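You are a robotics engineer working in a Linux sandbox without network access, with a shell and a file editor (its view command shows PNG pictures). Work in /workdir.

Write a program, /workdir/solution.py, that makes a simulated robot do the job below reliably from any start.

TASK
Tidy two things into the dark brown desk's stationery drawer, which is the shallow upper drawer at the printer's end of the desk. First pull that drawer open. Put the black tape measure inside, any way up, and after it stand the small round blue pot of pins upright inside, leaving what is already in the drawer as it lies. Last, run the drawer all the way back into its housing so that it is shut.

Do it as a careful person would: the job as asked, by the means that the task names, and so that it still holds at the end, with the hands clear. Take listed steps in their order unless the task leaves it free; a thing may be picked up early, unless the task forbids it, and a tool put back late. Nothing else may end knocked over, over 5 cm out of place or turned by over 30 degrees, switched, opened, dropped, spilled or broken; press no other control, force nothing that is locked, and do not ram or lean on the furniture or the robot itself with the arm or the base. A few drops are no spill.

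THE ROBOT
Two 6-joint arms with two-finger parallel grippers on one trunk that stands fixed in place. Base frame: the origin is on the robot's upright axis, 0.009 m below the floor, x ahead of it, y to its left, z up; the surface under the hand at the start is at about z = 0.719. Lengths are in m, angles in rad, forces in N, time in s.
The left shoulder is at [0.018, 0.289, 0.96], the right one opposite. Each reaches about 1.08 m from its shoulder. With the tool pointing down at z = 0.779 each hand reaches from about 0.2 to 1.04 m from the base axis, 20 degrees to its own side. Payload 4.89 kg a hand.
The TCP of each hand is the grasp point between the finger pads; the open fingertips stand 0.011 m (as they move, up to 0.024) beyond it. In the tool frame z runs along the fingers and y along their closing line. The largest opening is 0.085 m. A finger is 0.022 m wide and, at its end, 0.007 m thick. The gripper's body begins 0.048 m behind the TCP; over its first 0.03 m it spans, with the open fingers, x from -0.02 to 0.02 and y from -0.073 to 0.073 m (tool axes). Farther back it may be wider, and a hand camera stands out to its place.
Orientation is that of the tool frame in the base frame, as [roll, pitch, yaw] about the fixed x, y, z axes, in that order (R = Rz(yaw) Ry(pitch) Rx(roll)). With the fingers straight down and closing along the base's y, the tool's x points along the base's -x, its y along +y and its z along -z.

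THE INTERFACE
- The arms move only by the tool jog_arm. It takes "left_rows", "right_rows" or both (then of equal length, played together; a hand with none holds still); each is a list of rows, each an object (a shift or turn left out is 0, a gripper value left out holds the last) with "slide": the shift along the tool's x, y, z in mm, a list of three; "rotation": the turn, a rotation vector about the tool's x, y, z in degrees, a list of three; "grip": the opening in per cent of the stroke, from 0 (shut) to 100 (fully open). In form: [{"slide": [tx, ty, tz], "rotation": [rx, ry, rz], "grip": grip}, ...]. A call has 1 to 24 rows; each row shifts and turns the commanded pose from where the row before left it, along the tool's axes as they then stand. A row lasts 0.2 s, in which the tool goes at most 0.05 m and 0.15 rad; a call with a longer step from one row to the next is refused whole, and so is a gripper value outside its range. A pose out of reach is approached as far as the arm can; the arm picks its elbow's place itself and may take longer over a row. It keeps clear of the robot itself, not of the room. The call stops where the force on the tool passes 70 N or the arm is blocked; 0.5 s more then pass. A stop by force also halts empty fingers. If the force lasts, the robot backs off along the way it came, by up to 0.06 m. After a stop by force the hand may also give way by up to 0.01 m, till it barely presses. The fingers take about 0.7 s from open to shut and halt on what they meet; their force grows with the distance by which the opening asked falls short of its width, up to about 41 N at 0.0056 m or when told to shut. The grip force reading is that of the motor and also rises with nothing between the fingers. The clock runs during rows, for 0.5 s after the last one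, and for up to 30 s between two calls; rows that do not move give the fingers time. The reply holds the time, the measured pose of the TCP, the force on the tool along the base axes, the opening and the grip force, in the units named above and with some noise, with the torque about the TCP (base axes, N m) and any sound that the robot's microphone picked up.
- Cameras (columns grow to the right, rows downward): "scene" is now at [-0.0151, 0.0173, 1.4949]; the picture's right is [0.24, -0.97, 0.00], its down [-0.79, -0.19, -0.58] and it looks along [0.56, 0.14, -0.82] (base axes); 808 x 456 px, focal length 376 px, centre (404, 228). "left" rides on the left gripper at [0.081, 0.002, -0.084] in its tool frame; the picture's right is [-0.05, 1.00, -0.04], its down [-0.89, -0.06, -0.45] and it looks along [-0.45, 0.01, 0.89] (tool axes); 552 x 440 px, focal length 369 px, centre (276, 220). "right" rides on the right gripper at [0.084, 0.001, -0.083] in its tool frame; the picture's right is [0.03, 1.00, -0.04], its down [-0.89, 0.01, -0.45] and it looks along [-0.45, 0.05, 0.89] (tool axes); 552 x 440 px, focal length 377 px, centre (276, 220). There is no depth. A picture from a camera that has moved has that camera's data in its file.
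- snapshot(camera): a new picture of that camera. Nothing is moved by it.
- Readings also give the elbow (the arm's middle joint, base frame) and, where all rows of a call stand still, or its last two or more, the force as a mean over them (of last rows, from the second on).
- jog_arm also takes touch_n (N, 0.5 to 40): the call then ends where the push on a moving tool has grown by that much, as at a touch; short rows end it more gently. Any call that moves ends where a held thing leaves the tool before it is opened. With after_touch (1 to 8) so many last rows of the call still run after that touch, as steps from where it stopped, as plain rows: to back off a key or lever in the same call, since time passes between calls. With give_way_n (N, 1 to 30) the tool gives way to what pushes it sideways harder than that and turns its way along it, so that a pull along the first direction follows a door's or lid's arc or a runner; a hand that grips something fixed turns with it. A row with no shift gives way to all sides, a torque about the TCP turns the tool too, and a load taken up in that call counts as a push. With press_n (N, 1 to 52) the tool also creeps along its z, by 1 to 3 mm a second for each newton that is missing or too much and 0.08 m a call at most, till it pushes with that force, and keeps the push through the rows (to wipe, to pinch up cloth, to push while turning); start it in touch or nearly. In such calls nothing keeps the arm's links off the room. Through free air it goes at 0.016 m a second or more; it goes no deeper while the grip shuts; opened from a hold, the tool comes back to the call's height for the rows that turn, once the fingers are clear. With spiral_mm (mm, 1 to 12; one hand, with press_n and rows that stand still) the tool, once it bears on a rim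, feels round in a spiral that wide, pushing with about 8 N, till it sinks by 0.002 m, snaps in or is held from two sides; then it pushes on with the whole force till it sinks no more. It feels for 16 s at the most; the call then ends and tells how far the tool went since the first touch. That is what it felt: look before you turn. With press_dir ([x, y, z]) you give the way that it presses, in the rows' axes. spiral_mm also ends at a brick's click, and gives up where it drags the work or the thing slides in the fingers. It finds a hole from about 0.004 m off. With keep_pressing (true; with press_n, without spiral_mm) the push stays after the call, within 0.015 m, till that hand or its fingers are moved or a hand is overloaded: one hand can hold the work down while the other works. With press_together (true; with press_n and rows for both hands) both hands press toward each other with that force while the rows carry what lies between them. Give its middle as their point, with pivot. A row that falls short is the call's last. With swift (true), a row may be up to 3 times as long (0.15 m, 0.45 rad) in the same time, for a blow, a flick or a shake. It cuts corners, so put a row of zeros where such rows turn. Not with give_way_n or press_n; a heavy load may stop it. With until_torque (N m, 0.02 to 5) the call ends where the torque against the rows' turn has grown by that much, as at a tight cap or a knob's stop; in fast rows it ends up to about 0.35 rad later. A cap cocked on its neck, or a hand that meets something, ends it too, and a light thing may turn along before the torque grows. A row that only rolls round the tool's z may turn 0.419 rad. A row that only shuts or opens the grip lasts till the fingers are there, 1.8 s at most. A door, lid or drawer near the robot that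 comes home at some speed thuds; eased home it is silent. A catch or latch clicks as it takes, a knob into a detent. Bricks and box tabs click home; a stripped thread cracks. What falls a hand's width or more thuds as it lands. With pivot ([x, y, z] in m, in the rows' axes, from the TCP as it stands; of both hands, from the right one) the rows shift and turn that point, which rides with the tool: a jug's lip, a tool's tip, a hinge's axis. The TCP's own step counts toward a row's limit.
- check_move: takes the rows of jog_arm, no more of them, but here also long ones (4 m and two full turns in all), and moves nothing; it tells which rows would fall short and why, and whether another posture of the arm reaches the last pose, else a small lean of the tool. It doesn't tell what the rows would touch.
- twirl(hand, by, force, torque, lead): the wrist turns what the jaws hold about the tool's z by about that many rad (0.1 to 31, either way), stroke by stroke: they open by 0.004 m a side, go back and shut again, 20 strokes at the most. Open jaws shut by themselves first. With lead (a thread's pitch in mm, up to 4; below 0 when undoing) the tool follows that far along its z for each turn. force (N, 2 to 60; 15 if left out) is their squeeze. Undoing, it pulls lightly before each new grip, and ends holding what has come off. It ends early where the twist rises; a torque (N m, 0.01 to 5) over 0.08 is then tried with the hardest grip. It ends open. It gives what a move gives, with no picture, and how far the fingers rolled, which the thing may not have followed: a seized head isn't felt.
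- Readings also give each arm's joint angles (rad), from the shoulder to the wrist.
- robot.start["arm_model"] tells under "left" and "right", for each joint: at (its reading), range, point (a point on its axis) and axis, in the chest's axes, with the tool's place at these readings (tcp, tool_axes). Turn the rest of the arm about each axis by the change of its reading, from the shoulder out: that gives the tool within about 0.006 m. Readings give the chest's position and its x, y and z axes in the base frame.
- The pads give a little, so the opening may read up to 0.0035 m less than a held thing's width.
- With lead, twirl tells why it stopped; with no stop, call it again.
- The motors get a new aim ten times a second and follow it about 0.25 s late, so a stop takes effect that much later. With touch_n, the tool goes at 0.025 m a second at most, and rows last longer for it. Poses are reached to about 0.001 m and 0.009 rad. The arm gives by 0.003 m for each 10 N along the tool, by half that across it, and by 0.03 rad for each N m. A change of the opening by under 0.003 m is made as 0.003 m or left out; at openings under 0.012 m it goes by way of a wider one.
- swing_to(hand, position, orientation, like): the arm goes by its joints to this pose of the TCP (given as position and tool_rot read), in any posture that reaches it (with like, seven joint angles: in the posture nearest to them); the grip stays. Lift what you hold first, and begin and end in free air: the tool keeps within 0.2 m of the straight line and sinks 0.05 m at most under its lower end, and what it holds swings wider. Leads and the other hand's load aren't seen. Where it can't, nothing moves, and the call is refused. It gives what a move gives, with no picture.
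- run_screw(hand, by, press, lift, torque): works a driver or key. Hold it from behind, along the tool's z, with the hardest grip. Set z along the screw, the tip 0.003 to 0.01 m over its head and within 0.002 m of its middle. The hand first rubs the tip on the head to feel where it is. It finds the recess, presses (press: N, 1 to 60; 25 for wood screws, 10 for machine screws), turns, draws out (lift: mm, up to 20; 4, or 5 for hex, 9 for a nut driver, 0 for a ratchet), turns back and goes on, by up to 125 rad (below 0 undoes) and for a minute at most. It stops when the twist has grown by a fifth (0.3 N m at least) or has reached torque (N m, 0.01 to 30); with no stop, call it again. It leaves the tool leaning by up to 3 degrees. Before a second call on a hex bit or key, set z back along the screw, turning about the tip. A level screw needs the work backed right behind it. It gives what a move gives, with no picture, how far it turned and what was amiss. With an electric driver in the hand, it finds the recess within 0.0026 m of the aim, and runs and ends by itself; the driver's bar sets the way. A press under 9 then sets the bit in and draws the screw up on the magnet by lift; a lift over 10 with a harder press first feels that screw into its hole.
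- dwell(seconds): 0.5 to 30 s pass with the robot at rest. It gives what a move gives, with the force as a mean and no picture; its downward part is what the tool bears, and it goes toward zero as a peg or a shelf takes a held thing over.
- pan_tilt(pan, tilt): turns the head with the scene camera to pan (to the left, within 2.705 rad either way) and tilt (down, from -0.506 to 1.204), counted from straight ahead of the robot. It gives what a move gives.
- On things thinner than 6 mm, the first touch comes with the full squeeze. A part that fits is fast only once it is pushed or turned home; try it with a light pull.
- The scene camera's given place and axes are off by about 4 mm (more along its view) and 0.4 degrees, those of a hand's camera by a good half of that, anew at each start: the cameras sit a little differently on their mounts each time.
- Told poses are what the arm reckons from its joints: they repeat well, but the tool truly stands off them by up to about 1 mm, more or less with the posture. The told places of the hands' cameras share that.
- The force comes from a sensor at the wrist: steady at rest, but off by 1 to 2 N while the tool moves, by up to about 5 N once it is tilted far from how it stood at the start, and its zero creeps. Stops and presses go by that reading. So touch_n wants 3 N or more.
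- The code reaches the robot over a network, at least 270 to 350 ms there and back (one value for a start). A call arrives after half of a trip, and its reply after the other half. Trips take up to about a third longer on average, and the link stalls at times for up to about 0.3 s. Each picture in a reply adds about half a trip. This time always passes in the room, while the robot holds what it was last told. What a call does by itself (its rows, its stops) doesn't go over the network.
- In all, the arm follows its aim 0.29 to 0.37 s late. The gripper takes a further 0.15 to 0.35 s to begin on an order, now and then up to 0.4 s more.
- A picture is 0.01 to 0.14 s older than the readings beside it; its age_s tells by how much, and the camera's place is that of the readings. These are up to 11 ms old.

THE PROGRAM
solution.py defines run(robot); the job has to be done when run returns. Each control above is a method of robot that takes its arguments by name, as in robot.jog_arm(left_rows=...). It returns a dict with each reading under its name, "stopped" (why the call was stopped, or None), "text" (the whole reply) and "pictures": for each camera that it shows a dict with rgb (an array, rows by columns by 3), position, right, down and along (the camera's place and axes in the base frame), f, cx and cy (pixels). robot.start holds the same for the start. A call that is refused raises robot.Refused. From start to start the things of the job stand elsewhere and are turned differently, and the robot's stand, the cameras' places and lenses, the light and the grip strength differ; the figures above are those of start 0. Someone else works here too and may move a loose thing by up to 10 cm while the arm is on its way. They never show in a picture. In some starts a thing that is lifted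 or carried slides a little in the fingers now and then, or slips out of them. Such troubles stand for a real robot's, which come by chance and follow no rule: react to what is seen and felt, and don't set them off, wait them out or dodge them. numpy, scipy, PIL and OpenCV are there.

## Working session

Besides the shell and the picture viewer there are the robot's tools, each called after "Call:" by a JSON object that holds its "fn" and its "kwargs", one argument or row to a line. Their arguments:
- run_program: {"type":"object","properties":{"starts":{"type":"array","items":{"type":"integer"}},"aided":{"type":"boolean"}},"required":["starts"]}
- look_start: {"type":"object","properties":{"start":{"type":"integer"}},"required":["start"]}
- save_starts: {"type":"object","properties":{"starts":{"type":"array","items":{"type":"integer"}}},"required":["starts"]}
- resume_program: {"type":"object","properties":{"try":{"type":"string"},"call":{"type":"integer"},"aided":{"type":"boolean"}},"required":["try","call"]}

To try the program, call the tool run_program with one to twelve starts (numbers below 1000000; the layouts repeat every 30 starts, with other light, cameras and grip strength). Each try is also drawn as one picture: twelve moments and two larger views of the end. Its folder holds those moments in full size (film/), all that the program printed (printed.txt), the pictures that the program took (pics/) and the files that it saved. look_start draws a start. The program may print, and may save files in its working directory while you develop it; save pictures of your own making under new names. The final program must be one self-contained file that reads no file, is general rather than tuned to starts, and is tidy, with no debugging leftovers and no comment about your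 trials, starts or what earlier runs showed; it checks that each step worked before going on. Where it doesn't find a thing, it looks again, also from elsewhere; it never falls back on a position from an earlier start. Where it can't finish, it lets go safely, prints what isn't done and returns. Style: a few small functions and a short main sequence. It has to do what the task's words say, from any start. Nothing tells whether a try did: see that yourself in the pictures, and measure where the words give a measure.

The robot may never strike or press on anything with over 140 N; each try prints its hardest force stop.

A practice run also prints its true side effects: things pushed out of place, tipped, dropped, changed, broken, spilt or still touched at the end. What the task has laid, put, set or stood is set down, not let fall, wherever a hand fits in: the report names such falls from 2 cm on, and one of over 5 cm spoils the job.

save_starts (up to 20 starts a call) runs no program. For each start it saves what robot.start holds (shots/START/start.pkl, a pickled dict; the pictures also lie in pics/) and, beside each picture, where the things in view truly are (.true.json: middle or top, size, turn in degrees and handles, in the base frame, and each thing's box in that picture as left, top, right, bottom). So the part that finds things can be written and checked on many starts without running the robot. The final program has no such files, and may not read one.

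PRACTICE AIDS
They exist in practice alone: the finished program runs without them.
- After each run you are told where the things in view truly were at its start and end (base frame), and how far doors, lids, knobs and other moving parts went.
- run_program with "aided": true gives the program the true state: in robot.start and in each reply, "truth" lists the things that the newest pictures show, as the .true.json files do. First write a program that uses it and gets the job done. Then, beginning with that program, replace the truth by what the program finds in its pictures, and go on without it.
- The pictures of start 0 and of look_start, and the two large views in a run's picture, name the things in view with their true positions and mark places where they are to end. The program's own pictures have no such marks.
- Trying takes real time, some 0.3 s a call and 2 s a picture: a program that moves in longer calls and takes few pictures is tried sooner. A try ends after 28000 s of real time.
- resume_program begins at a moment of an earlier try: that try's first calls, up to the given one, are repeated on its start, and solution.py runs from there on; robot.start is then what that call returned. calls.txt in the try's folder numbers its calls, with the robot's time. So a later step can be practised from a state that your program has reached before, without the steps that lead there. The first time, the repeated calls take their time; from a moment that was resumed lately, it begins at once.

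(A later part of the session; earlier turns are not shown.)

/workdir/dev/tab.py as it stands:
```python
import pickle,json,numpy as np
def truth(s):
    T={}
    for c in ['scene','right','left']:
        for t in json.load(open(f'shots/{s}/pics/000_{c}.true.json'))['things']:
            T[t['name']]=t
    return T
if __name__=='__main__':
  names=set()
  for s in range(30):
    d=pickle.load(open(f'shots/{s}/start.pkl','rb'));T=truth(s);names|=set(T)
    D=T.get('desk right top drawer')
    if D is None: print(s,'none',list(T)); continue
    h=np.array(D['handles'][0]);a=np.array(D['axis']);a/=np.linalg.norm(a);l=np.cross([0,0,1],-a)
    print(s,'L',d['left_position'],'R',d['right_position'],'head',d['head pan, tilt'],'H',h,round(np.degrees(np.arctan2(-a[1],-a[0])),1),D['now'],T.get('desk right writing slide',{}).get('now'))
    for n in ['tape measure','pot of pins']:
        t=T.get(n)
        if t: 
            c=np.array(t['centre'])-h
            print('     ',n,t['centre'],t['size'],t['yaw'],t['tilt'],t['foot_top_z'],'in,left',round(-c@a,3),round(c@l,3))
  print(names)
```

View /workdir/pics/m2.png

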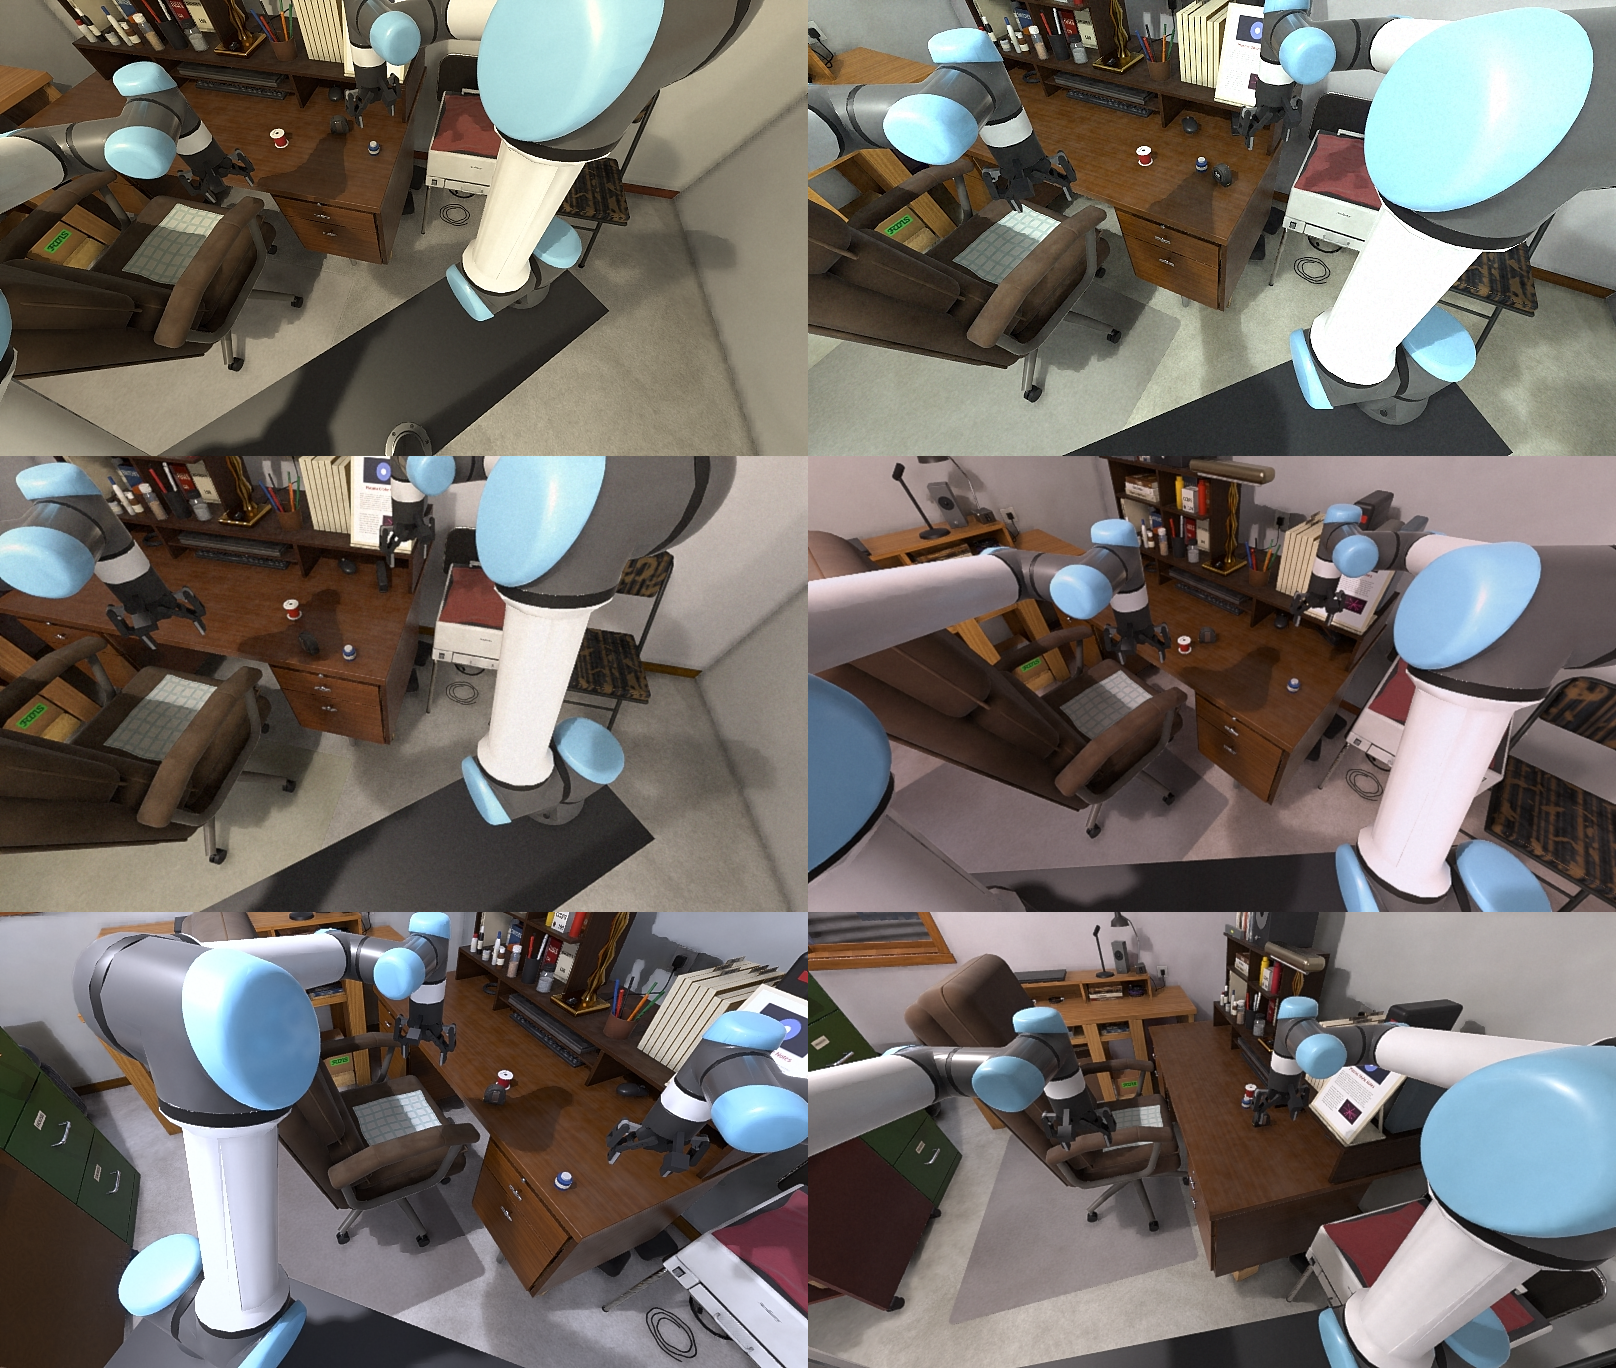

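```bash
cd /workdir; cat > dev/lib.py <<'E'
import numpy as np, cv2, pickle
from scipy.spatial.transform import Rotation as Rot
UP=np.array([0,0,1.])
def unit(v): v=np.asarray(v,float); return v/np.linalg.norm(v)
def tool_axes(yaw,tilt=0.,roll=0.):
    """fingers down, camera looking toward yaw; tilt leans fingers toward yaw"""
    base=np.diag([-1.,1,-1])
    return Rot.from_euler('z',yaw).as_matrix()@Rot.from_euler('y',-tilt).as_matrix()@base@Rot.from_euler('z',roll).as_matrix()
class Bot:
    def __init__(s,robot):
        s.r=robot; s.st=dict(robot.start); s.truth={}; s.take(robot.start)
    def take(s,rep):
        s.st.update(rep)
        tr=rep.get('truth')
        if tr:
            for t in (tr['things'] if isinstance(tr,dict) else tr): s.truth[t['name']]=t
        return rep
    def pose(s,h): return np.array(s.st[h+'_position']),Rot.from_euler('xyz',s.st[h+'_tool_rot']).as_matrix()
    def rows(s,h,p=None,R=None,step=.045,turn=.14,grip=None):
        p0,R0=s.pose(h); p=p0 if p is None else np.asarray(p,float); R=R0 if R is None else R
        rv=Rot.from_matrix(R0.T@R).as_rotvec()
        n=max(1,int(np.ceil(max(np.linalg.norm(p-p0)/step,np.linalg.norm(rv)/turn))))
        out=[]
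        for i in range(n):
            Ri=R0@Rot.from_rotvec(rv*i/n).as_matrix()
            row={'slide':(Ri.T@(p-p0)/n*1000).tolist(),'rotation':np.degrees(rv/n).tolist()}
            if grip is not None: row['grip']=float(grip)
            out.append(row)
        return out
    def move(s,h,p=None,R=None,step=.045,turn=.14,grip=None,**kw):
        rows=s.rows(h,p,R,step,turn,grip)
        for i in range(0,len(rows),24):
            rep=s.take(s.r.jog_arm(**{h+'_rows':rows[i:i+24]},**kw))
            if rep['stopped']: break
        print('move',h,None if p is None else np.round(p,4),'->',s.st[h+'_position'],'F',s.st[h+'_contact_force'],'w',s.st[h+'_gripper_width'],s.st[h+'_grasp_force'],'q',s.st[h+'_joint angles'],'t',s.st['time_s'],rep['stopped'],list(rep.get('pictures',{})))
        return rep
    def grip(s,h,g):
        rep=s.take(s.r.jog_arm(**{h+'_rows':[{'grip':float(g)}]}))
        print('grip',g,s.st[h+'_gripper_width'],s.st[h+'_grasp_force'],'F',s.st[h+'_contact_force'],rep['stopped']); return rep
    def snap(s,c): return s.take(s.r.snapshot(camera=c))['pictures'][c]
E
cat dev/lib.py - > solution.py <<'E'
def run(robot):
    b=Bot(robot)
    print(robot.start['truth'])
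    D=b.truth['desk right top drawer']; H=np.array(D['handles'][0]); a=-unit(D['axis']); l=np.cross(UP,a); yaw=np.arctan2(a[1],a[0])
    rep=b.take(robot.pan_tilt(pan=-0.2,tilt=0.8)); print(rep['text'], list(rep))
    rep=b.move('left',H-a*.2+UP*.3,tool_axes(yaw,.2)); print(rep['text'])
    b.snap('left')
    b.move('left',H-a*.15+UP*.12,tool_axes(yaw,.6)); b.snap('left')
    b.move('left',H-a*.05+UP*.03,tool_axes(yaw,.7)); b.snap('left')
    b.move('left',H-a*.12+UP*.1,tool_axes(yaw,.7))
    b.move('left',H-a*.07+UP*.16,tool_axes(yaw,0)); 
    b.move('left',H+a*.05+UP*.2,tool_axes(yaw,-.3));b.snap('left')
    rep=robot.snapshot(camera='scene'); print(rep['text'],list(rep))
    print(robot.check_move(left_rows=[{'slide':[-900,0,0]}]))
E
```

```text
(no output)
```

Call:
{"fn": "run_program", "kwargs": {
  "starts": [0],
  "aided": true
}}

```text
start 0: the program ran to its end; ended at 16 s after 13 calls; force stops 0; side effects: none; picture: runs/004_start0/film.png
truly, at the start (base frame, m): desk right top drawer middle [0.863, -0.277, 0.566], slid to 0.0 (shut 0.0, open 0.38); tape measure middle [1.047, -0.24, 0.753], turned 27.0 degrees; pot of pins middle [0.809, -0.174, 0.742], turned -60.0 degrees; desk right writing slide middle [0.884, -0.297, 0.67], slid to 0.0 (shut 0.0, open 0.3); copy holder middle [1.019, -0.551, 1.023], turned -133.0 degrees
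truly, at the end (base frame, m): desk right top drawer middle [0.863, -0.277, 0.566], slid to 0.0 (shut 0.0, open 0.38); tape measure middle [1.047, -0.24, 0.753], turned 27.0 degrees; pot of pins middle [0.809, -0.174, 0.742], turned -60.0 degrees; desk right writing slide middle [0.884, -0.297, 0.67], slid to 0.0 (shut 0.0, open 0.3); copy holder middle [1.019, -0.551, 1.023], turned -133.0 degrees
truly, parts that move: desk right top drawer slides from 0 (shut) to 380 (open) mm: 0 at the start, 0 to 0 on the way, 0 at the end; desk right writing slide slides from 0 (shut) to 300 (open) mm: 0 at the start, 0 to 0 on the way, 0 at the end; desk right file drawer slides from 0 (shut) to 400 (open) mm: 0 at the start, 0 to 0 on the way, 0 at the end
ght_contact_force: [-0.3, 0.0, -0.1]
right_ft_torque: [0.01, -0.05, 0.01]
right_gripper_width: 0.0852
right_grasp_force: 0.1
right_joint angles: [-0.11, 0.269, 0.0, 1.656, 1.927, 1.571, -0.11]
right_elbow: [0.1729, -0.425, 1.37]
left joints allow a turn about the tool's z of: [2.618, -3.316]
chest position: [0.0001, 0.0001, 0.96]
chest axes: [[1.0, 0.0, 0.0], [0.0, 1.0, 0.0], [0.0, 0.0, 1.0]]
head pan, tilt: [-0.202, 0.798]
move left [ 0.5842 -0.0188  0.729 ] -> [0.5842, -0.0186, 0.7285] F [-0.4, 0.9, 0.5] w 0.0852 0.0 q [0.436, 0.84, 0.0, 1.963, 3.377, 1.395, -0.26] t 6.3 None []
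move left [ 0.6574 -0.0869  0.639 ] -> [0.6571, -0.0873, 0.6395] F [-0.8, 1.4, 0.5] w 0.0852 0.1 q [0.478, 1.169, 0.0, 1.595, 3.445, 1.396, -0.211] t 8.4 None []
move left [ 0.6062 -0.0392  0.709 ] -> [0.6061, -0.0385, 0.7083] F [-1.0, 1.4, -0.4] w 0.0852 0.1 q [0.442, 0.956, 0.0, 1.885, 3.522, 1.374, -0.239] t 10.4 None []
move left [ 0.6428 -0.0733  0.769 ] -> [0.6428, -0.0737, 0.7692] F [0.0, 0.0, -0.3] w 0.0852 0.1 q [0.527, 0.878, 0.0, 1.29, 2.169, 1.571, -0.223] t 12.6 None []
move left [ 0.7306 -0.1551  0.809 ] -> [0.713, -0.139, 0.8015] F [-0.2, -0.3, 0.8] w 0.0852 0.1 q [0.564, 1.436, 0.0, 0.024, 1.222, 1.614, -0.182] t 14.4 None []
taken ['stopped', 'text', 'taken', 'truth', 'pictures']
{'stopped': None, 'text': 'left hand would fall short: row 1 (row 1: joint 3 at its end (1 is at the shoulder); short by 0.899 m and 0.0 rad; no clear posture reaches the last pose from here)', 'left hand would fall short': 'row 1 (row 1: joint 3 at its end (1 is at the shoulder); short by 0.899 m and 0.0 rad; no clear posture reaches the last pose from here)', 'truth': [{'name': 'desk right top drawer', 'centre': [0.863, -0.277, 0.566], 'handles': [[0.694, -0.121, 0.609]], 'moves': 'slides', 'axis': [-0.73, 0.68, 0.0], 'now': 0.0, 'shut_open': [0.0, 0.38]}, {'name': 'tape measure', 'centre': [1.047, -0.24, 0.753], 'size': [0.072, 0.032, 0.067], 'yaw': 27.0, 'tilt': 1, 'foot_top_z': [0.719, 0.787]}, {'name': 'pot of pins', 'centre': [0.809, -0.174, 0.742], 'size': [0.04, 0.04, 0.045], 'yaw': -60.0, 'tilt': 0, 'foot_top_z': [0.719, 0.764]}, {'name': 'desk right writing slide', 'centre': [0.884, -0.297, 0.67], 'handles': [[0.701, -0.127, 0.67]], 'moves': 'slides', 'axis': [-0.73, 0.68, 0.0], 'now': 0.0, 'shut_open': [0.0, 0.3]}, {'name': 'copy holder', 'centre': [1.019, -0.551, 1.023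], 'size': [0.225, 0.152, 0.278], 'yaw': -133.0, 'tilt': 0, 'foot_top_z': [0.884, 1.163]}], 'pictures': {}}
```

```bash
cd /workdir; ls runs/004_start0 runs/004_start0/pics; cat runs/004_start0/calls.txt | cut -c1-200; cat > dev/mont.py <<'E'
import sys,cv2,numpy as np
def mont(ims,out,cols=2,scale=1):
    h=max(i.shape[0] for i in ims);w=max(i.shape[1] for i in ims)
    rows=(len(ims)+cols-1)//cols
    M=np.zeros((rows*h,cols*w,3),np.uint8)
    for k,i in enumerate(ims):
        if i.ndim==2:i=cv2.cvtColor(i,cv2.COLOR_GRAY2BGR)
        M[k//cols*h:k//cols*h+i.shape[0],k%cols*w:k%cols*w+i.shape[1]]=i
    if scale!=1:M=cv2.resize(M,None,fx=scale,fy=scale,interpolation=cv2.INTER_AREA if scale<1 else cv2.INTER_CUBIC)
    cv2.imwrite(out,M)
if __name__=='__main__':
    mont([cv2.imread(f) for f in sys.argv[4:]],sys.argv[1],int(sys.argv[2]),float(sys.argv[3]))
E
python3 dev/mont.py pics/a.png 2 1 runs/004_start0/pics/0*[1-9]_left.png
```

```text
runs/004_start0:
calls.txt
film
film.png
pics
printed.txt
solution.py

runs/004_start0/pics:
000_left.json
000_left.png
000_right.json
000_right.png
000_scene.json
000_scene.png
003_left.json
003_left.png
006_left.json
006_left.png
008_left.json
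008_left.png
013_left.json
013_left.png
014_scene.json
014_scene.png
1 1.5 s pan_tilt
2 3.8 s jog_arm
3 4.1 s snapshot
4 6.3 s jog_arm
5 6.6 s snapshot
6 8.4 s jog_arm
7 8.7 s snapshot
8 10.4 s jog_arm
9 12.6 s jog_arm
10 14.4 s jog_arm
11 14.9 s snapshot
12 15.3 s snapshot
13 15.8 s check_move
```

View /workdir/pics/a.png

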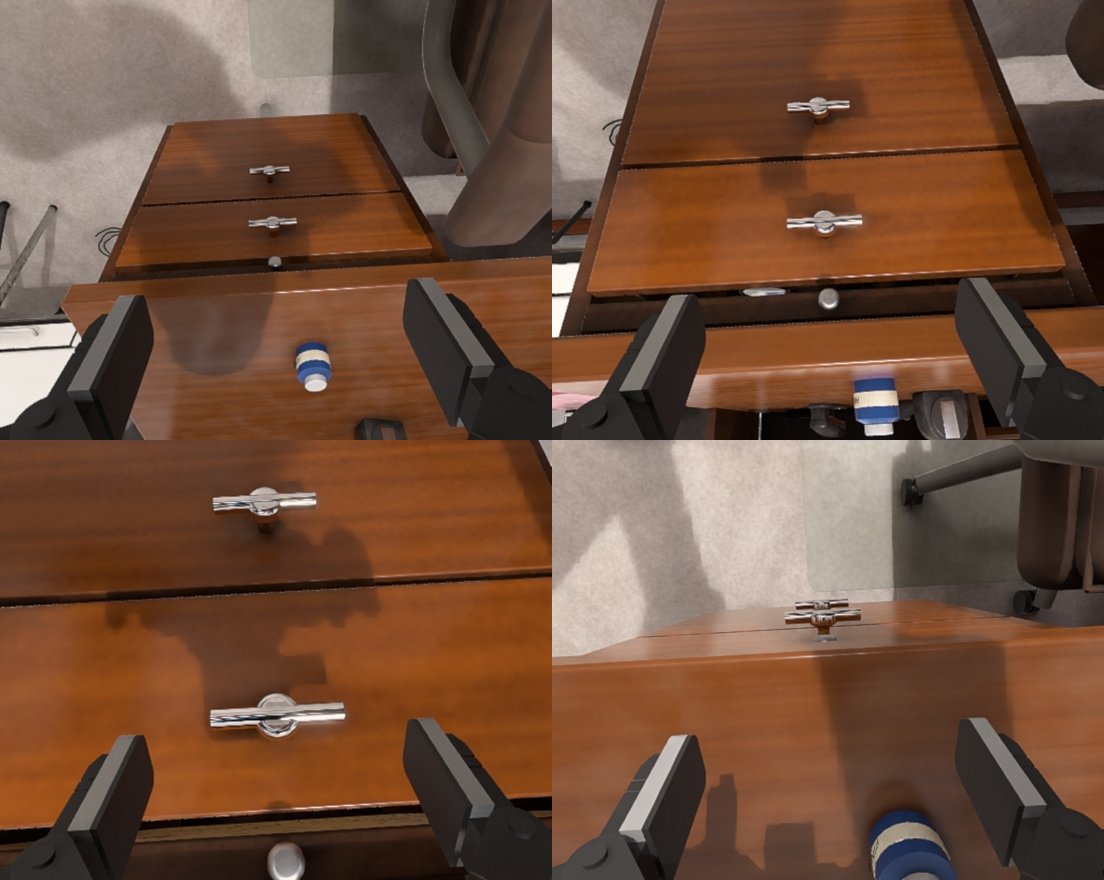

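View /workdir/runs/004_start0/film.png

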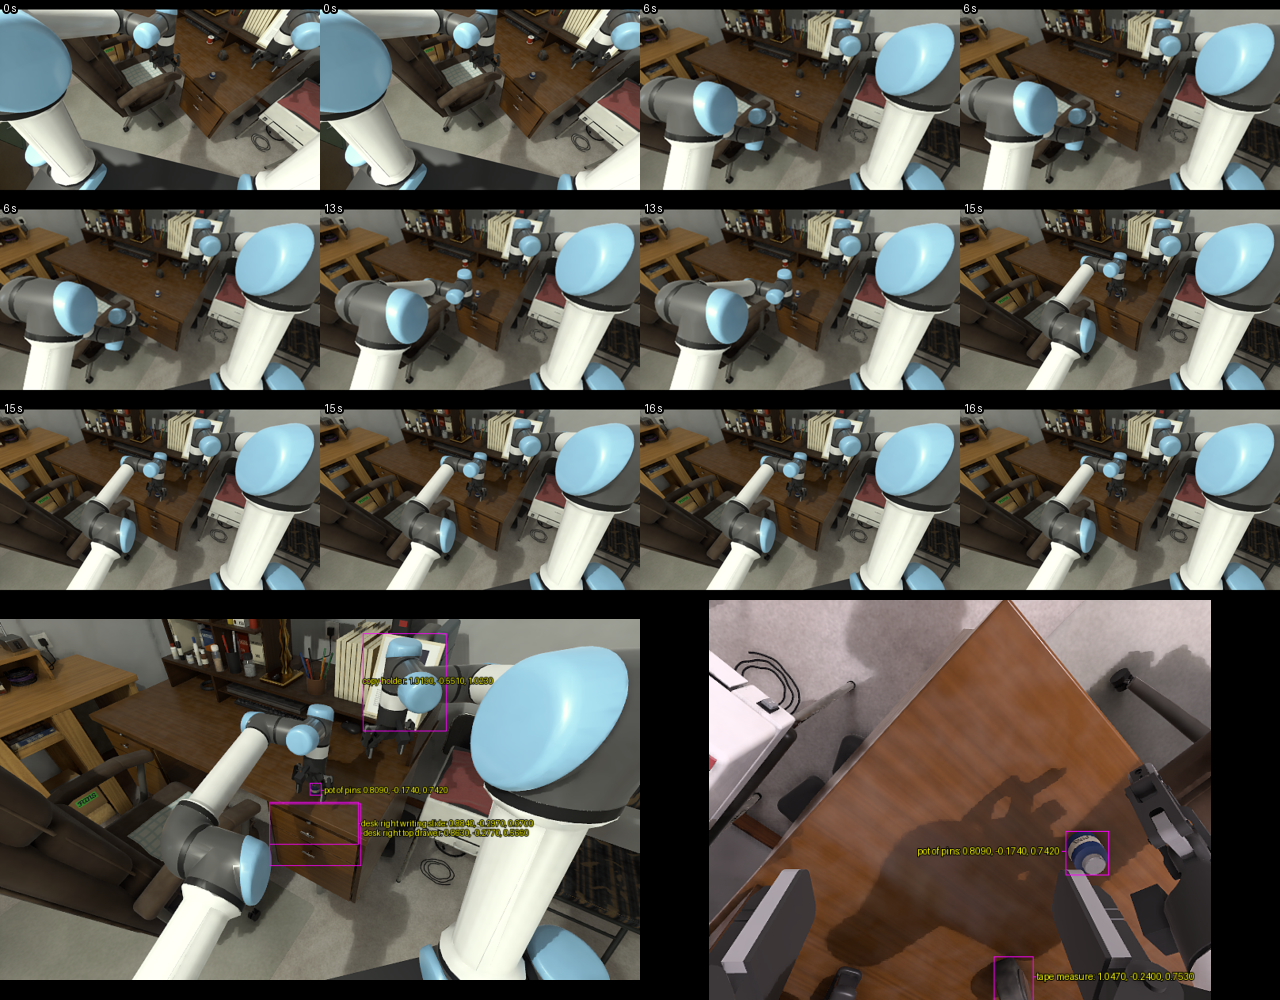

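```bash
cd /workdir; cat dev/lib.py - > solution.py <<'E'
def run(robot):
    b=Bot(robot)
    D=b.truth['desk right top drawer']; H=np.array(D['handles'][0]); a=-unit(D['axis']); l=np.cross(UP,a); yaw=np.arctan2(a[1],a[0])
    b.move('left',[.45,.45,1.3])
    rep=b.take(robot.pan_tilt(pan=-0.2,tilt=0.9))
    h='right'
    b.move(h,H-a*.2+UP*.35,tool_axes(yaw,.2)); b.snap(h)
    R=tool_axes(yaw,.7)
    b.move(h,H-R[:,2]*.08,R); b.snap(h)
    b.move(h,H-R[:,2]*.008,R,touch_n=5); 
    b.grip(h,0); b.snap(h)
    for i in range(3):
        p,_=b.pose(h)
        rep=b.move(h,p-a*.1,step=.01,give_way_n=5)
    print(rep['text'])
    b.snap(h)
    b.grip(h,100)
    p,R=b.pose(h)
    b.move(h,p-R[:,2]*.08)
    b.move(h,H-a*.17+UP*.2,tool_axes(yaw,-.2)); b.snap(h); b.snap('scene')
    for n,t in b.truth.items():
        c=np.array(t['centre'])-H
        print(n,np.round([c@a,c@l,c[2]],3),t.get('size'),t.get('yaw'),t.get('foot_top_z'),t.get('now'))
E
```

```text
(no output)
```

Call:
{"fn": "run_program", "kwargs": {
  "starts": [0,3],
  "aided": true
}}

```text
start 0: the program crashed; ended at 35 s after 18 calls; force stops 0; side effects: office chair was pushed out of place; seat cloth was pushed out of place; picture: runs/005_start0/film.png
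truly, at the start (base frame, m): desk right top drawer middle [0.863, -0.277, 0.566], slid to 0.0 (shut 0.0, open 0.38); tape measure middle [1.047, -0.24, 0.753], turned 27.0 degrees; pot of pins middle [0.809, -0.174, 0.742], turned -60.0 degrees; desk right writing slide middle [0.884, -0.297, 0.67], slid to 0.0 (shut 0.0, open 0.3); copy holder middle [1.019, -0.551, 1.023], turned -133.0 degrees
truly, at the end (base frame, m): desk right top drawer middle [0.655, -0.084, 0.566], slid to 0.2828 (shut 0.0, open 0.38); tape measure middle [1.047, -0.24, 0.753], turned 27.0 degrees; inside of the desk right top drawer top [0.696, -0.122, 0.54], turned -133.0 degrees; pot of pins middle [0.809, -0.174, 0.742], turned -60.0 degrees; eraser middle [0.56, -0.005, 0.546], turned 177.0 degrees; usb stick middle [0.618, -0.065, 0.545], turned -104.0 degrees; sticky notes middle [0.505, -0.088, 0.545], turned -107.0 degrees; calculator middle [0.673, 0.041, 0.55], turned -126.0 degrees; magnifying glass middle [0.682, -0.194, 0.549], turned -107.0 degrees
truly, parts that move: desk right top drawer slides from 0 (shut) to 380 (open) mm: 0 at the start, 0 to 282.8 on the way, 282.8 at the end; desk right writing slide slides from 0 (shut) to 300 (open) mm: 0 at the start, 0 to 0 on the way, 0 at the end; desk right file drawer slides from 0 (shut) to 400 (open) mm: 0 at the start, 0 to 0 on the way, 0 at the end

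move right [ 0.6174 -0.0492  0.6146] -> [0.6207, -0.0534, 0.6156] F [6.5, -11.6, 1.9] w 0.0696 39.9 q [0.604, 1.136, 0.0, 1.649, 3.06, 2.239, 1.197] t 21.0 None []
move right [0.5475 0.0148 0.6156] -> [0.5516, 0.0107, 0.6161] F [23.0, -19.3, 0.9] w 0.0696 40.9 q [0.756, 1.115, 0.0, 1.646, 2.909, 2.283, 1.4] t 24.2 None []
move right [0.4784 0.0789 0.6161] -> [0.4778, 0.0786, 0.6164] F [20.2, -17.3, 2.9] w 0.0696 40.9 q [0.916, 1.108, 0.0, 1.597, 2.73, 2.306, 1.593] t 27.4 None []
time_s: 27.4
left_position: [0.4505, 0.4499, 1.3]
left_tool_rot: [-3.141, 0.0, 3.141]
left_contact_force: [-0.6, 0.1, 0.1]
left_ft_torque: [-0.01, -0.1, 0.0]
left_gripper_width: 0.0852
left_grasp_force: 0.0
left_joint angles: [-0.428, -0.208, 0.0, 1.339, 1.133, 1.571, -0.428]
left_elbow: [-0.0169, 0.3769, 1.376]
right_position: [0.4778, 0.0786, 0.6164]
right_tool_rot: [3.089, 0.733, 2.435]
right_contact_force: [20.2, -17.3, 2.9]
right_ft_torque: [-0.18, -0.06, 0.0]
right_gripper_width: 0.0696
right_grasp_force: 40.9
right_joint angles: [0.916, 1.108, 0.0, 1.597, 2.73, 2.306, 1.593]
right_elbow: [0.2861, -0.1142, 1.1489]
right joints allow a turn about the tool's z of: [1.396, -4.538]
chest position: [0.0004, -0.0001, 0.96]
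chest axes: [[1.0, 0.0, -0.0004], [0.0, 1.0, 0.0003], [0.0004, -0.0003, 1.0]]
head pan, tilt: [-0.202, 0.901]
grip 100 0.0849 0.0 F [-0.5, -0.1, 0.8] None
move right [0.4332 0.1092 0.6762] -> [0.4267, 0.1163, 0.6765] F [-1.0, 0.8, 1.3] w 0.0849 0.1 q [1.009, 0.979, 0.0, 1.606, 2.525, 2.288, 1.719] t 31.7 None []
move right [ 0.5696 -0.0051  0.809 ] -> [0.5697, -0.0048, 0.8099] F [-0.7, 0.0, -0.5] w 0.0849 0.1 q [0.41, 0.627, 0.0, 1.634, 2.182, 1.389, 1.155] t 34.0 None []
desk right top drawer [-0.054  0.    -0.043] None None None 0.2828
tape measure [0.339 0.154 0.144] [0.072, 0.032, 0.067] 27.0 [0.719, 0.787] None
pot of pins [0.12  0.04  0.133] [0.04, 0.04, 0.045] -60.0 [0.719, 0.764] None
desk right writing slide [0.259 0.001 0.061] None None None 0.0
copy holder [ 0.531 -0.093  0.414] [0.225, 0.152, 0.278] -133.0 [0.884, 1.163] None
desk right file drawer [ 0.217  0.001 -0.268] None None None 0.0
Traceback (most recent call last):
  File "solution.py", line 62, in run
    c=np.array(t['centre'])-H
               ~^^^^^^^^^^
KeyError: 'centre'

start 3: the program crashed; ended at 37 s after 18 calls; force stops 0; side effects: none; picture: runs/005_start3/film.png
truly, at the start (base frame, m): desk right top drawer middle [0.55, -0.48, 0.559], slid to 0.0 (shut 0.0, open 0.38); tape measure middle [0.993, -0.616, 0.746], turned 126.0 degrees; pot of pins middle [0.699, -0.605, 0.735], turned -134.0 degrees; copy holder middle [0.422, -0.77, 1.017], turned 174.0 degrees; stapler arm middle [0.455, -0.737, 0.754], turned to -0.0 degrees (shut 0.0, open 9.0); desk right writing slide middle [0.547, -0.51, 0.664], slid to 0.0 (shut 0.0, open 0.3); stapler middle [0.455, -0.739, 0.729], turned 98.0 degrees; computer mouse middle [0.637, -0.842, 0.731], turned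 -152.0 degrees
truly, at the end (base frame, m): desk right top drawer middle [0.582, -0.187, 0.559], slid to 0.2955 (shut 0.0, open 0.38); inside of the desk right top drawer top [0.576, -0.242, 0.534], turned 174.0 degrees; eraser middle [0.586, -0.065, 0.539], turned -145.0 degrees; usb stick middle [0.568, -0.135, 0.538], turned -169.0 degrees; calculator middle [0.693, -0.113, 0.543], turned 170.0 degrees; sticky notes middle [0.496, -0.062, 0.538], turned 174.0 degrees; magnifying glass middle [0.498, -0.278, 0.543], turned 169.0 degrees
truly, parts that move: desk right top drawer slides from 0 (shut) to 380 (open) mm: 0 at the start, 0 to 295.5 on the way, 295.5 at the end; stapler arm turns from 0 (shut) to 9 (open) degrees: -0 at the start, -0 to -0 on the way, -0 at the end; desk right writing slide slides from 0 (shut) to 300 (open) mm: 0 at the start, 0 to 0 on the way, 0 at the end; desk right file drawer slides from 0 (shut) to 400 (open) mm: 0 at the start, 0 to 0 on the way, 0 at the end
5975, -0.0517, 0.608] F [0.0, -9.4, 1.7] w 0.0696 21.7 q [0.581, 1.176, 0.0, 1.203, 1.885, 2.094, 2.396] t 25.8 None []
move right [0.6085 0.0477 0.608 ] -> [0.6085, 0.0476, 0.6082] F [-0.9, -9.0, 2.4] w 0.0696 21.8 q [0.674, 1.347, 0.0, 0.789, 1.595, 2.047, 2.489] t 28.9 None []
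time_s: 28.9
left_position: [0.4494, 0.4487, 1.3001]
left_tool_rot: [3.142, 0.0, -3.142]
left_contact_force: [0.3, -0.1, -0.7]
left_ft_torque: [-0.01, 0.07, 0.0]
left_gripper_width: 0.0851
left_grasp_force: 0.1
left_joint angles: [-0.424, -0.209, 0.0, 1.342, 1.133, 1.571, -0.422]
left_elbow: [-0.018, 0.377, 1.3758]
right_position: [0.6085, 0.0476, 0.6082]
right_tool_rot: [3.142, 0.705, 1.461]
right_contact_force: [-0.9, -9.0, 2.4]
right_ft_torque: [-0.18, -0.01, 0.14]
right_gripper_width: 0.0696
right_grasp_force: 21.8
right_joint angles: [0.674, 1.347, 0.0, 0.789, 1.595, 2.047, 2.489]
right_elbow: [0.3791, -0.156, 1.0542]
right joints allow a turn about the tool's z of: [0.524, -5.411]
chest position: [0.0, -0.0002, 0.96]
chest axes: [[1.0, 0.0, 0.0], [0.0, 1.0, 0.0002], [0.0, -0.0002, 1.0]]
head pan, tilt: [-0.201, 0.901]
grip 100 0.0851 0.0 F [-1.7, 1.3, 0.3] None
move right [0.6141 0.0992 0.6692] -> [0.6129, 0.1027, 0.6705] F [-1.7, 1.1, -0.4] w 0.0851 0.2 q [0.721, 1.398, 0.0, 0.497, 1.339, 2.025, 2.531] t 33.5 None []
move right [ 0.5938 -0.083   0.802 ] -> [0.5938, -0.0838, 0.802] F [0.1, 0.8, 1.0] w 0.0851 0.1 q [0.274, 0.553, 0.0, 1.85, 2.482, 1.382, 1.963] t 36.0 None []
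desk right top drawer [-0.065 -0.    -0.043] None None None 0.2955
tape measure [0.316 0.456 0.144] [0.072, 0.032, 0.067] 126.0 [0.712, 0.78] None
pot of pins [0.337 0.162 0.133] [0.04, 0.04, 0.045] -134.0 [0.712, 0.757] None
copy holder [ 0.532 -0.095  0.415] [0.225, 0.152, 0.278] 174.0 [0.877, 1.156] None
stapler arm [ 0.495 -0.066  0.152] None None None -0.0
desk right writing slide [0.26  0.001 0.062] None None None 0.0
stapler [ 0.497 -0.065  0.127] [0.15, 0.038, 0.032] 98.0 [0.712, 0.745] None
computer mouse [0.58  0.127 0.129] [0.063, 0.112, 0.038] -152.0 [0.712, 0.75] None
desk right file drawer [ 0.217  0.    -0.267] None None None 0.0
Traceback (most recent call last):
  File "solution.py", line 62, in run
    c=np.array(t['centre'])-H
               ~^^^^^^^^^^
KeyError: 'centre'
```

```bash
cd /workdir; head -8 runs/005_start0/printed.txt; ls runs/005_start0/pics/*.png runs/005_start0/film; python3 dev/mont.py pics/a.png 3 1 $(ls runs/005_start0/pics/*_right.png | tail -5) $(ls runs/005_start3/pics/*_right.png | tail -1)
```

```text
move left [0.45 0.45 1.3 ] -> [0.4481, 0.4487, 1.2989] F [-2.9, -5.4, -4.9] w 0.0852 0.0 q [-0.431, -0.211, 0.0, 1.346, 1.129, 1.564, -0.429] t 3.1 None []
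move right [0.5477 0.0153 0.959 ] -> [0.5474, 0.0157, 0.959] F [-0.2, 0.3, 0.2] w 0.0852 0.2 q [0.597, 0.431, 0.0, 1.543, 2.016, 1.768, 1.344] t 7.5 None []
move right [ 0.6563 -0.0859  0.6702] -> [0.6572, -0.0845, 0.6711] F [-1.2, 0.0, 1.0] w 0.0852 0.0 q [0.532, 1.023, 0.0, 1.639, 2.896, 2.232, 1.206] t 10.5 None []
move right [ 0.6902 -0.1175  0.6151] -> [0.6909, -0.1183, 0.6143] F [-1.6, 0.1, 0.8] w 0.0852 0.0 q [0.463, 1.162, 0.0, 1.567, 3.026, 2.217, 1.11] t 15.0 None []
grip 0 0.0696 41.0 F [-0.2, 3.0, 2.7] None
move right [ 0.6174 -0.0492  0.6146] -> [0.6207, -0.0534, 0.6156] F [6.5, -11.6, 1.9] w 0.0696 39.9 q [0.604, 1.136, 0.0, 1.649, 3.06, 2.239, 1.197] t 21.0 None []
move right [0.5475 0.0148 0.6156] -> [0.5516, 0.0107, 0.6161] F [23.0, -19.3, 0.9] w 0.0696 40.9 q [0.756, 1.115, 0.0, 1.646, 2.909, 2.283, 1.4] t 24.2 None []
move right [0.4784 0.0789 0.6161] -> [0.4778, 0.0786, 0.6164] F [20.2, -17.3, 2.9] w 0.0696 40.9 q [0.916, 1.108, 0.0, 1.597, 2.73, 2.306, 1.593] t 27.4 None []
runs/005_start0/pics/000_left.png
runs/005_start0/pics/000_right.png
runs/005_start0/pics/000_scene.png
runs/005_start0/pics/005_right.png
runs/005_start0/pics/007_right.png
runs/005_start0/pics/011_right.png
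runs/005_start0/pics/017_right.png
runs/005_start0/pics/022_right.png
runs/005_start0/pics/023_scene.png

runs/005_start0/film:
00_0s.png
01_7s.png
02_7s.png
03_15s.png
04_21s.png
05_21s.png
06_27s.png
07_27s.png
08_34s.png
09_35s.png
10_35s.png
11_35s.png
```

View /workdir/pics/a.png

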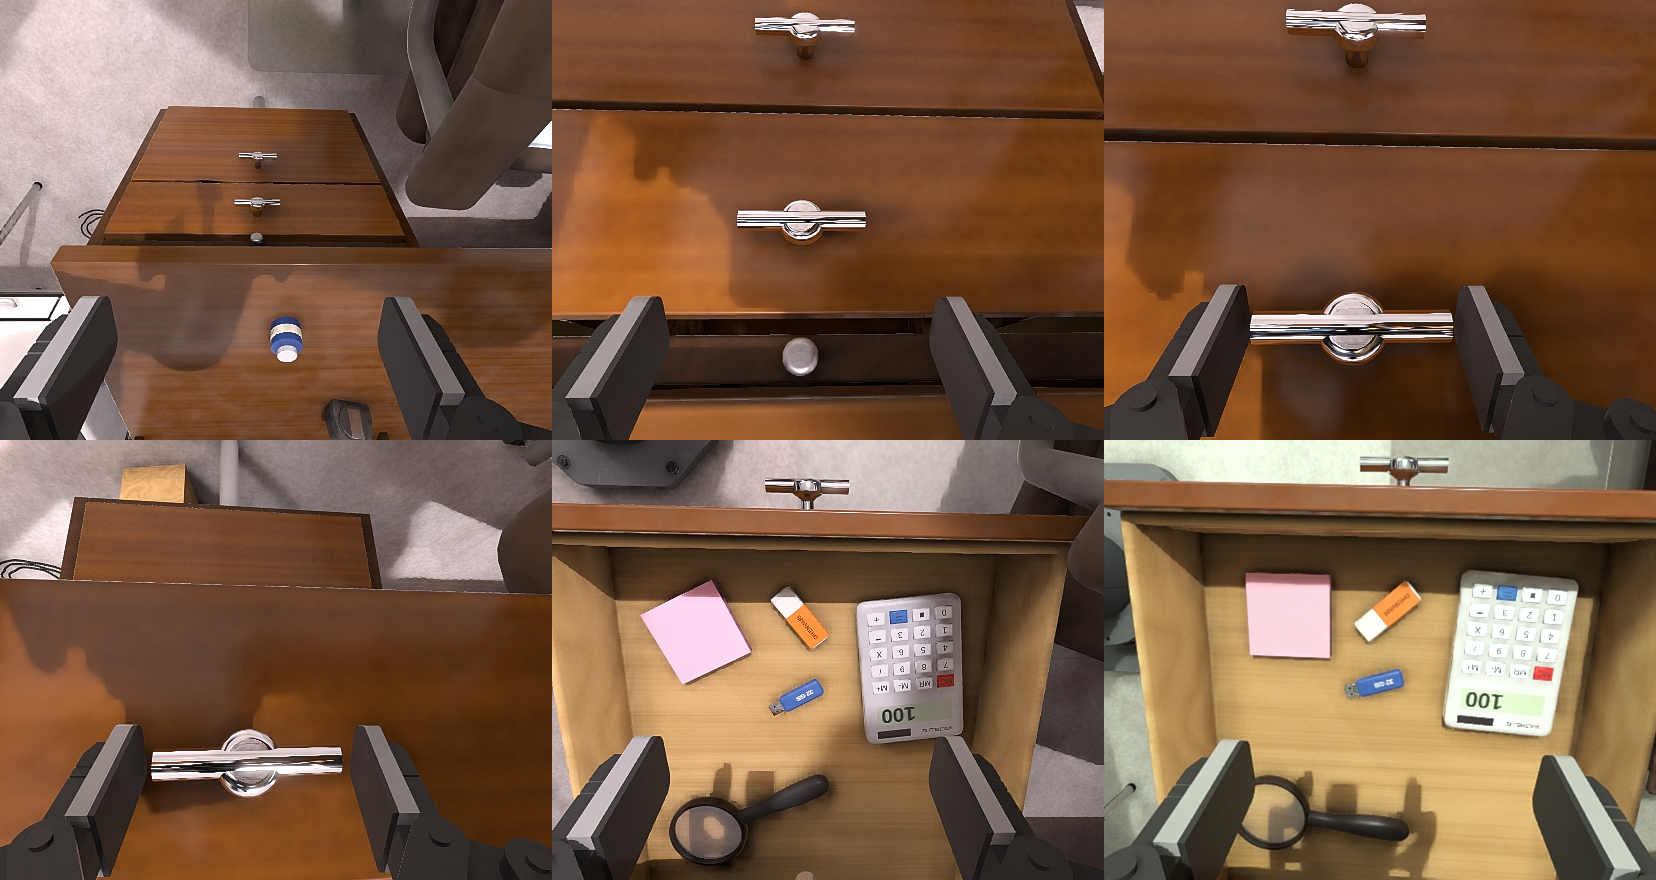

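View /workdir/runs/005_start0/film.png

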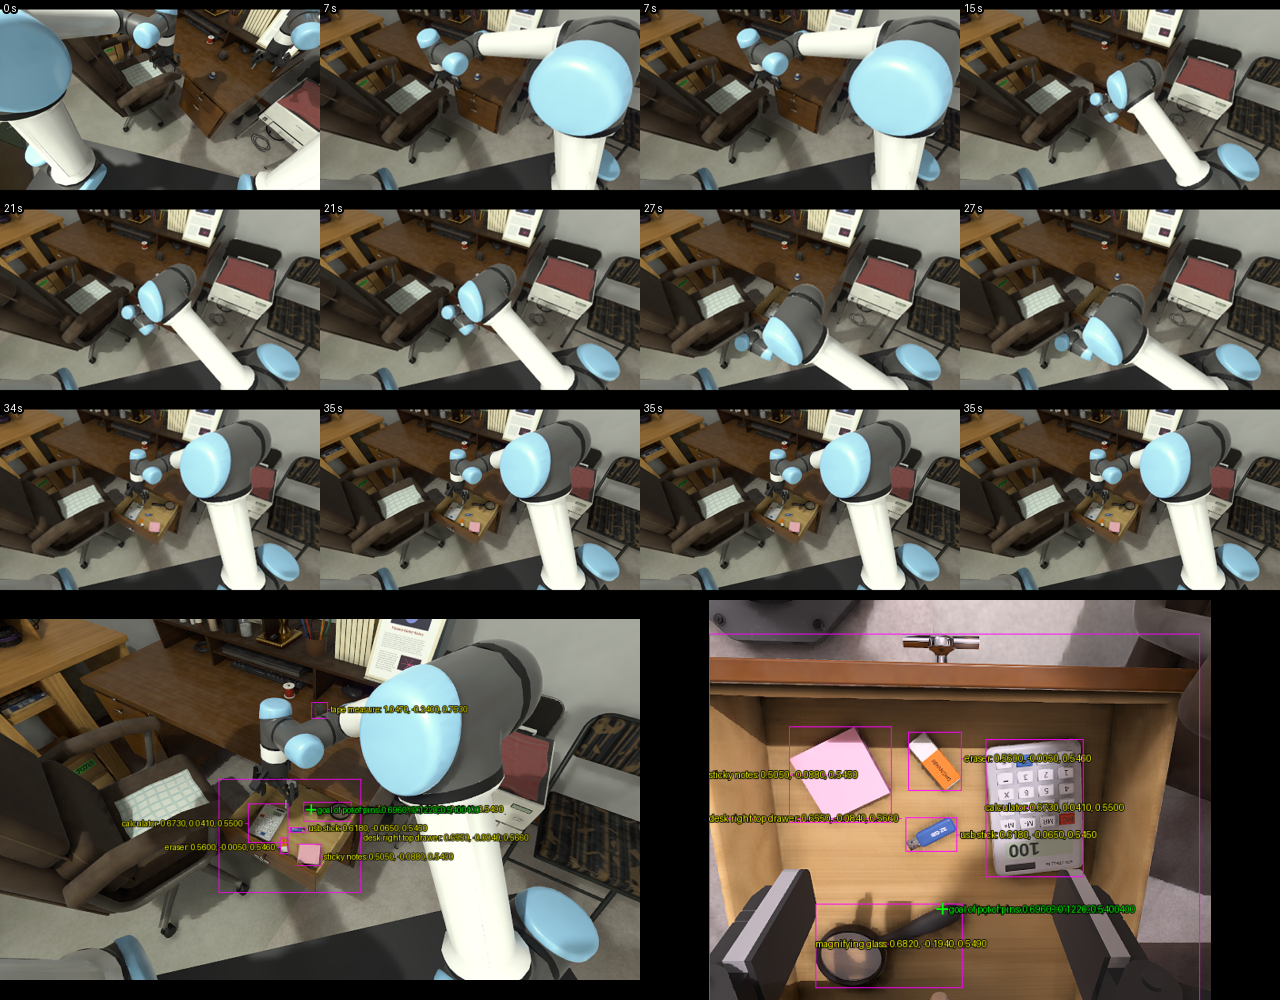

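```bash
cd /workdir; cat > dev/geo.py <<'E'
import sys,pickle,json,numpy as np,cv2
sys.path.insert(0,'/workdir/dev')
from tab import truth
from mont import mont
UP=np.array([0,0,1.])
def frame(s):
    T=truth(s%30);D=T['desk right top drawer'];H=np.array(D['handles'][0]);a=np.array(D['centre'])-H;a[2]=0;a/=np.linalg.norm(a)
    return H,a,np.cross(UP,a)
def start(s): return pickle.load(open(f'/workdir/shots/{s}/start.pkl','rb'))
def load(f):
    p={k:(np.array(v) if isinstance(v,list) else v) for k,v in json.load(open(f.replace('.png','.json'))).items()}
    p['rgb']=cv2.imread(f)[...,::-1].copy();return p
def proj(p,X):
    d=np.asarray(X)-p['position'];z=d@p['along']
    return np.stack([p['cx']+p['f']*(d@p['right'])/z,p['cy']+p['f']*(d@p['down'])/z],-1)
def ray(p,uv):
    uv=np.asarray(uv,float)
    return p['along']+(uv[...,:1]-p['cx'])/p['f']*p['right']+(uv[...,1:]-p['cy'])/p['f']*p['down']
def warp(p,X):
    uv=proj(p,X).astype(np.float32);return cv2.remap(p['rgb'],uv[...,0],uv[...,1],cv2.INTER_LINEAR)
def tri(obs):
    A=np.zeros((3,3));b=np.zeros(3)
    for p,uv in obs:
        d=ray(p,uv);d/=np.linalg.norm(d);M=np.eye(3)-np.outer(d,d);A+=M;b+=M@p['position']
    return np.linalg.solve(A,b)
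E
python3 - <<'E'
import sys; sys.path.insert(0,'dev')
from geo import *
ims=[]
for s in range(30):
    H,a,l=frame(s);p=start(s)['pictures']['scene']
    i,j=np.meshgrid(np.arange(.65,-.85,-.005),np.arange(.9,-.4,-.005),indexing='ij')
    w=warp(p,H+i[...,None]*a+j[...,None]*l+UP*.11)[...,::-1].copy()
    w=(255*(w/255.)**.7).astype(np.uint8)
    cv2.line(w,(0,130),(260,130),(0,255,0));cv2.line(w,(140,0),(140,300),(0,255,0));cv2.putText(w,str(s),(3,15),0,.6,(0,255,255),2)
    ims.append(w)
mont(ims,'pics/a.png',8,.85)
E
cat dev/lib.py - > solution.py <<'E'
def run(robot):
    b=Bot(robot)
    D=b.truth['desk right top drawer']; H=np.array(D['handles'][0]); a=-unit(D['axis']); l=np.cross(UP,a); yaw=np.arctan2(a[1],a[0])
    p,_=b.pose('left')
    b.move('left',[p[0]*.9,p[1]*.9,1.3])
    rep=b.take(robot.pan_tilt(pan=0.5,tilt=0.6)); b.snap('scene')
    rep=b.take(robot.pan_tilt(pan=0,tilt=0.9))
    h='right'
    b.move(h,H-a*.2+UP*.3,tool_axes(yaw,.2)); b.snap(h)
    R=tool_axes(yaw,.7)
    b.move(h,H-R[:,2]*.08,R)
    b.move(h,H-R[:,2]*.008,R,touch_n=5); 
    b.grip(h,0)
    for i in range(6):
        p,_=b.pose(h)
        rep=b.move(h,p-a*.06,step=.01,give_way_n=5)
    b.snap(h)
    b.grip(h,100)
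    p,R=b.pose(h)
    b.move(h,p-R[:,2]*.04)
    b.move(h,p-R[:,2]*.04+UP*.1)
    b.move(h,H-a*.17+UP*.25,tool_axes(yaw,-.2)); b.snap(h); b.snap('scene')
    for n,t in b.truth.items():
        c=np.array(t.get('centre',t.get('top')))-H
        print(n,np.round([c@a,c@l,c[2]],3),t.get('size'),t.get('yaw'),t.get('now'))
E
```

```text
(no output)
```

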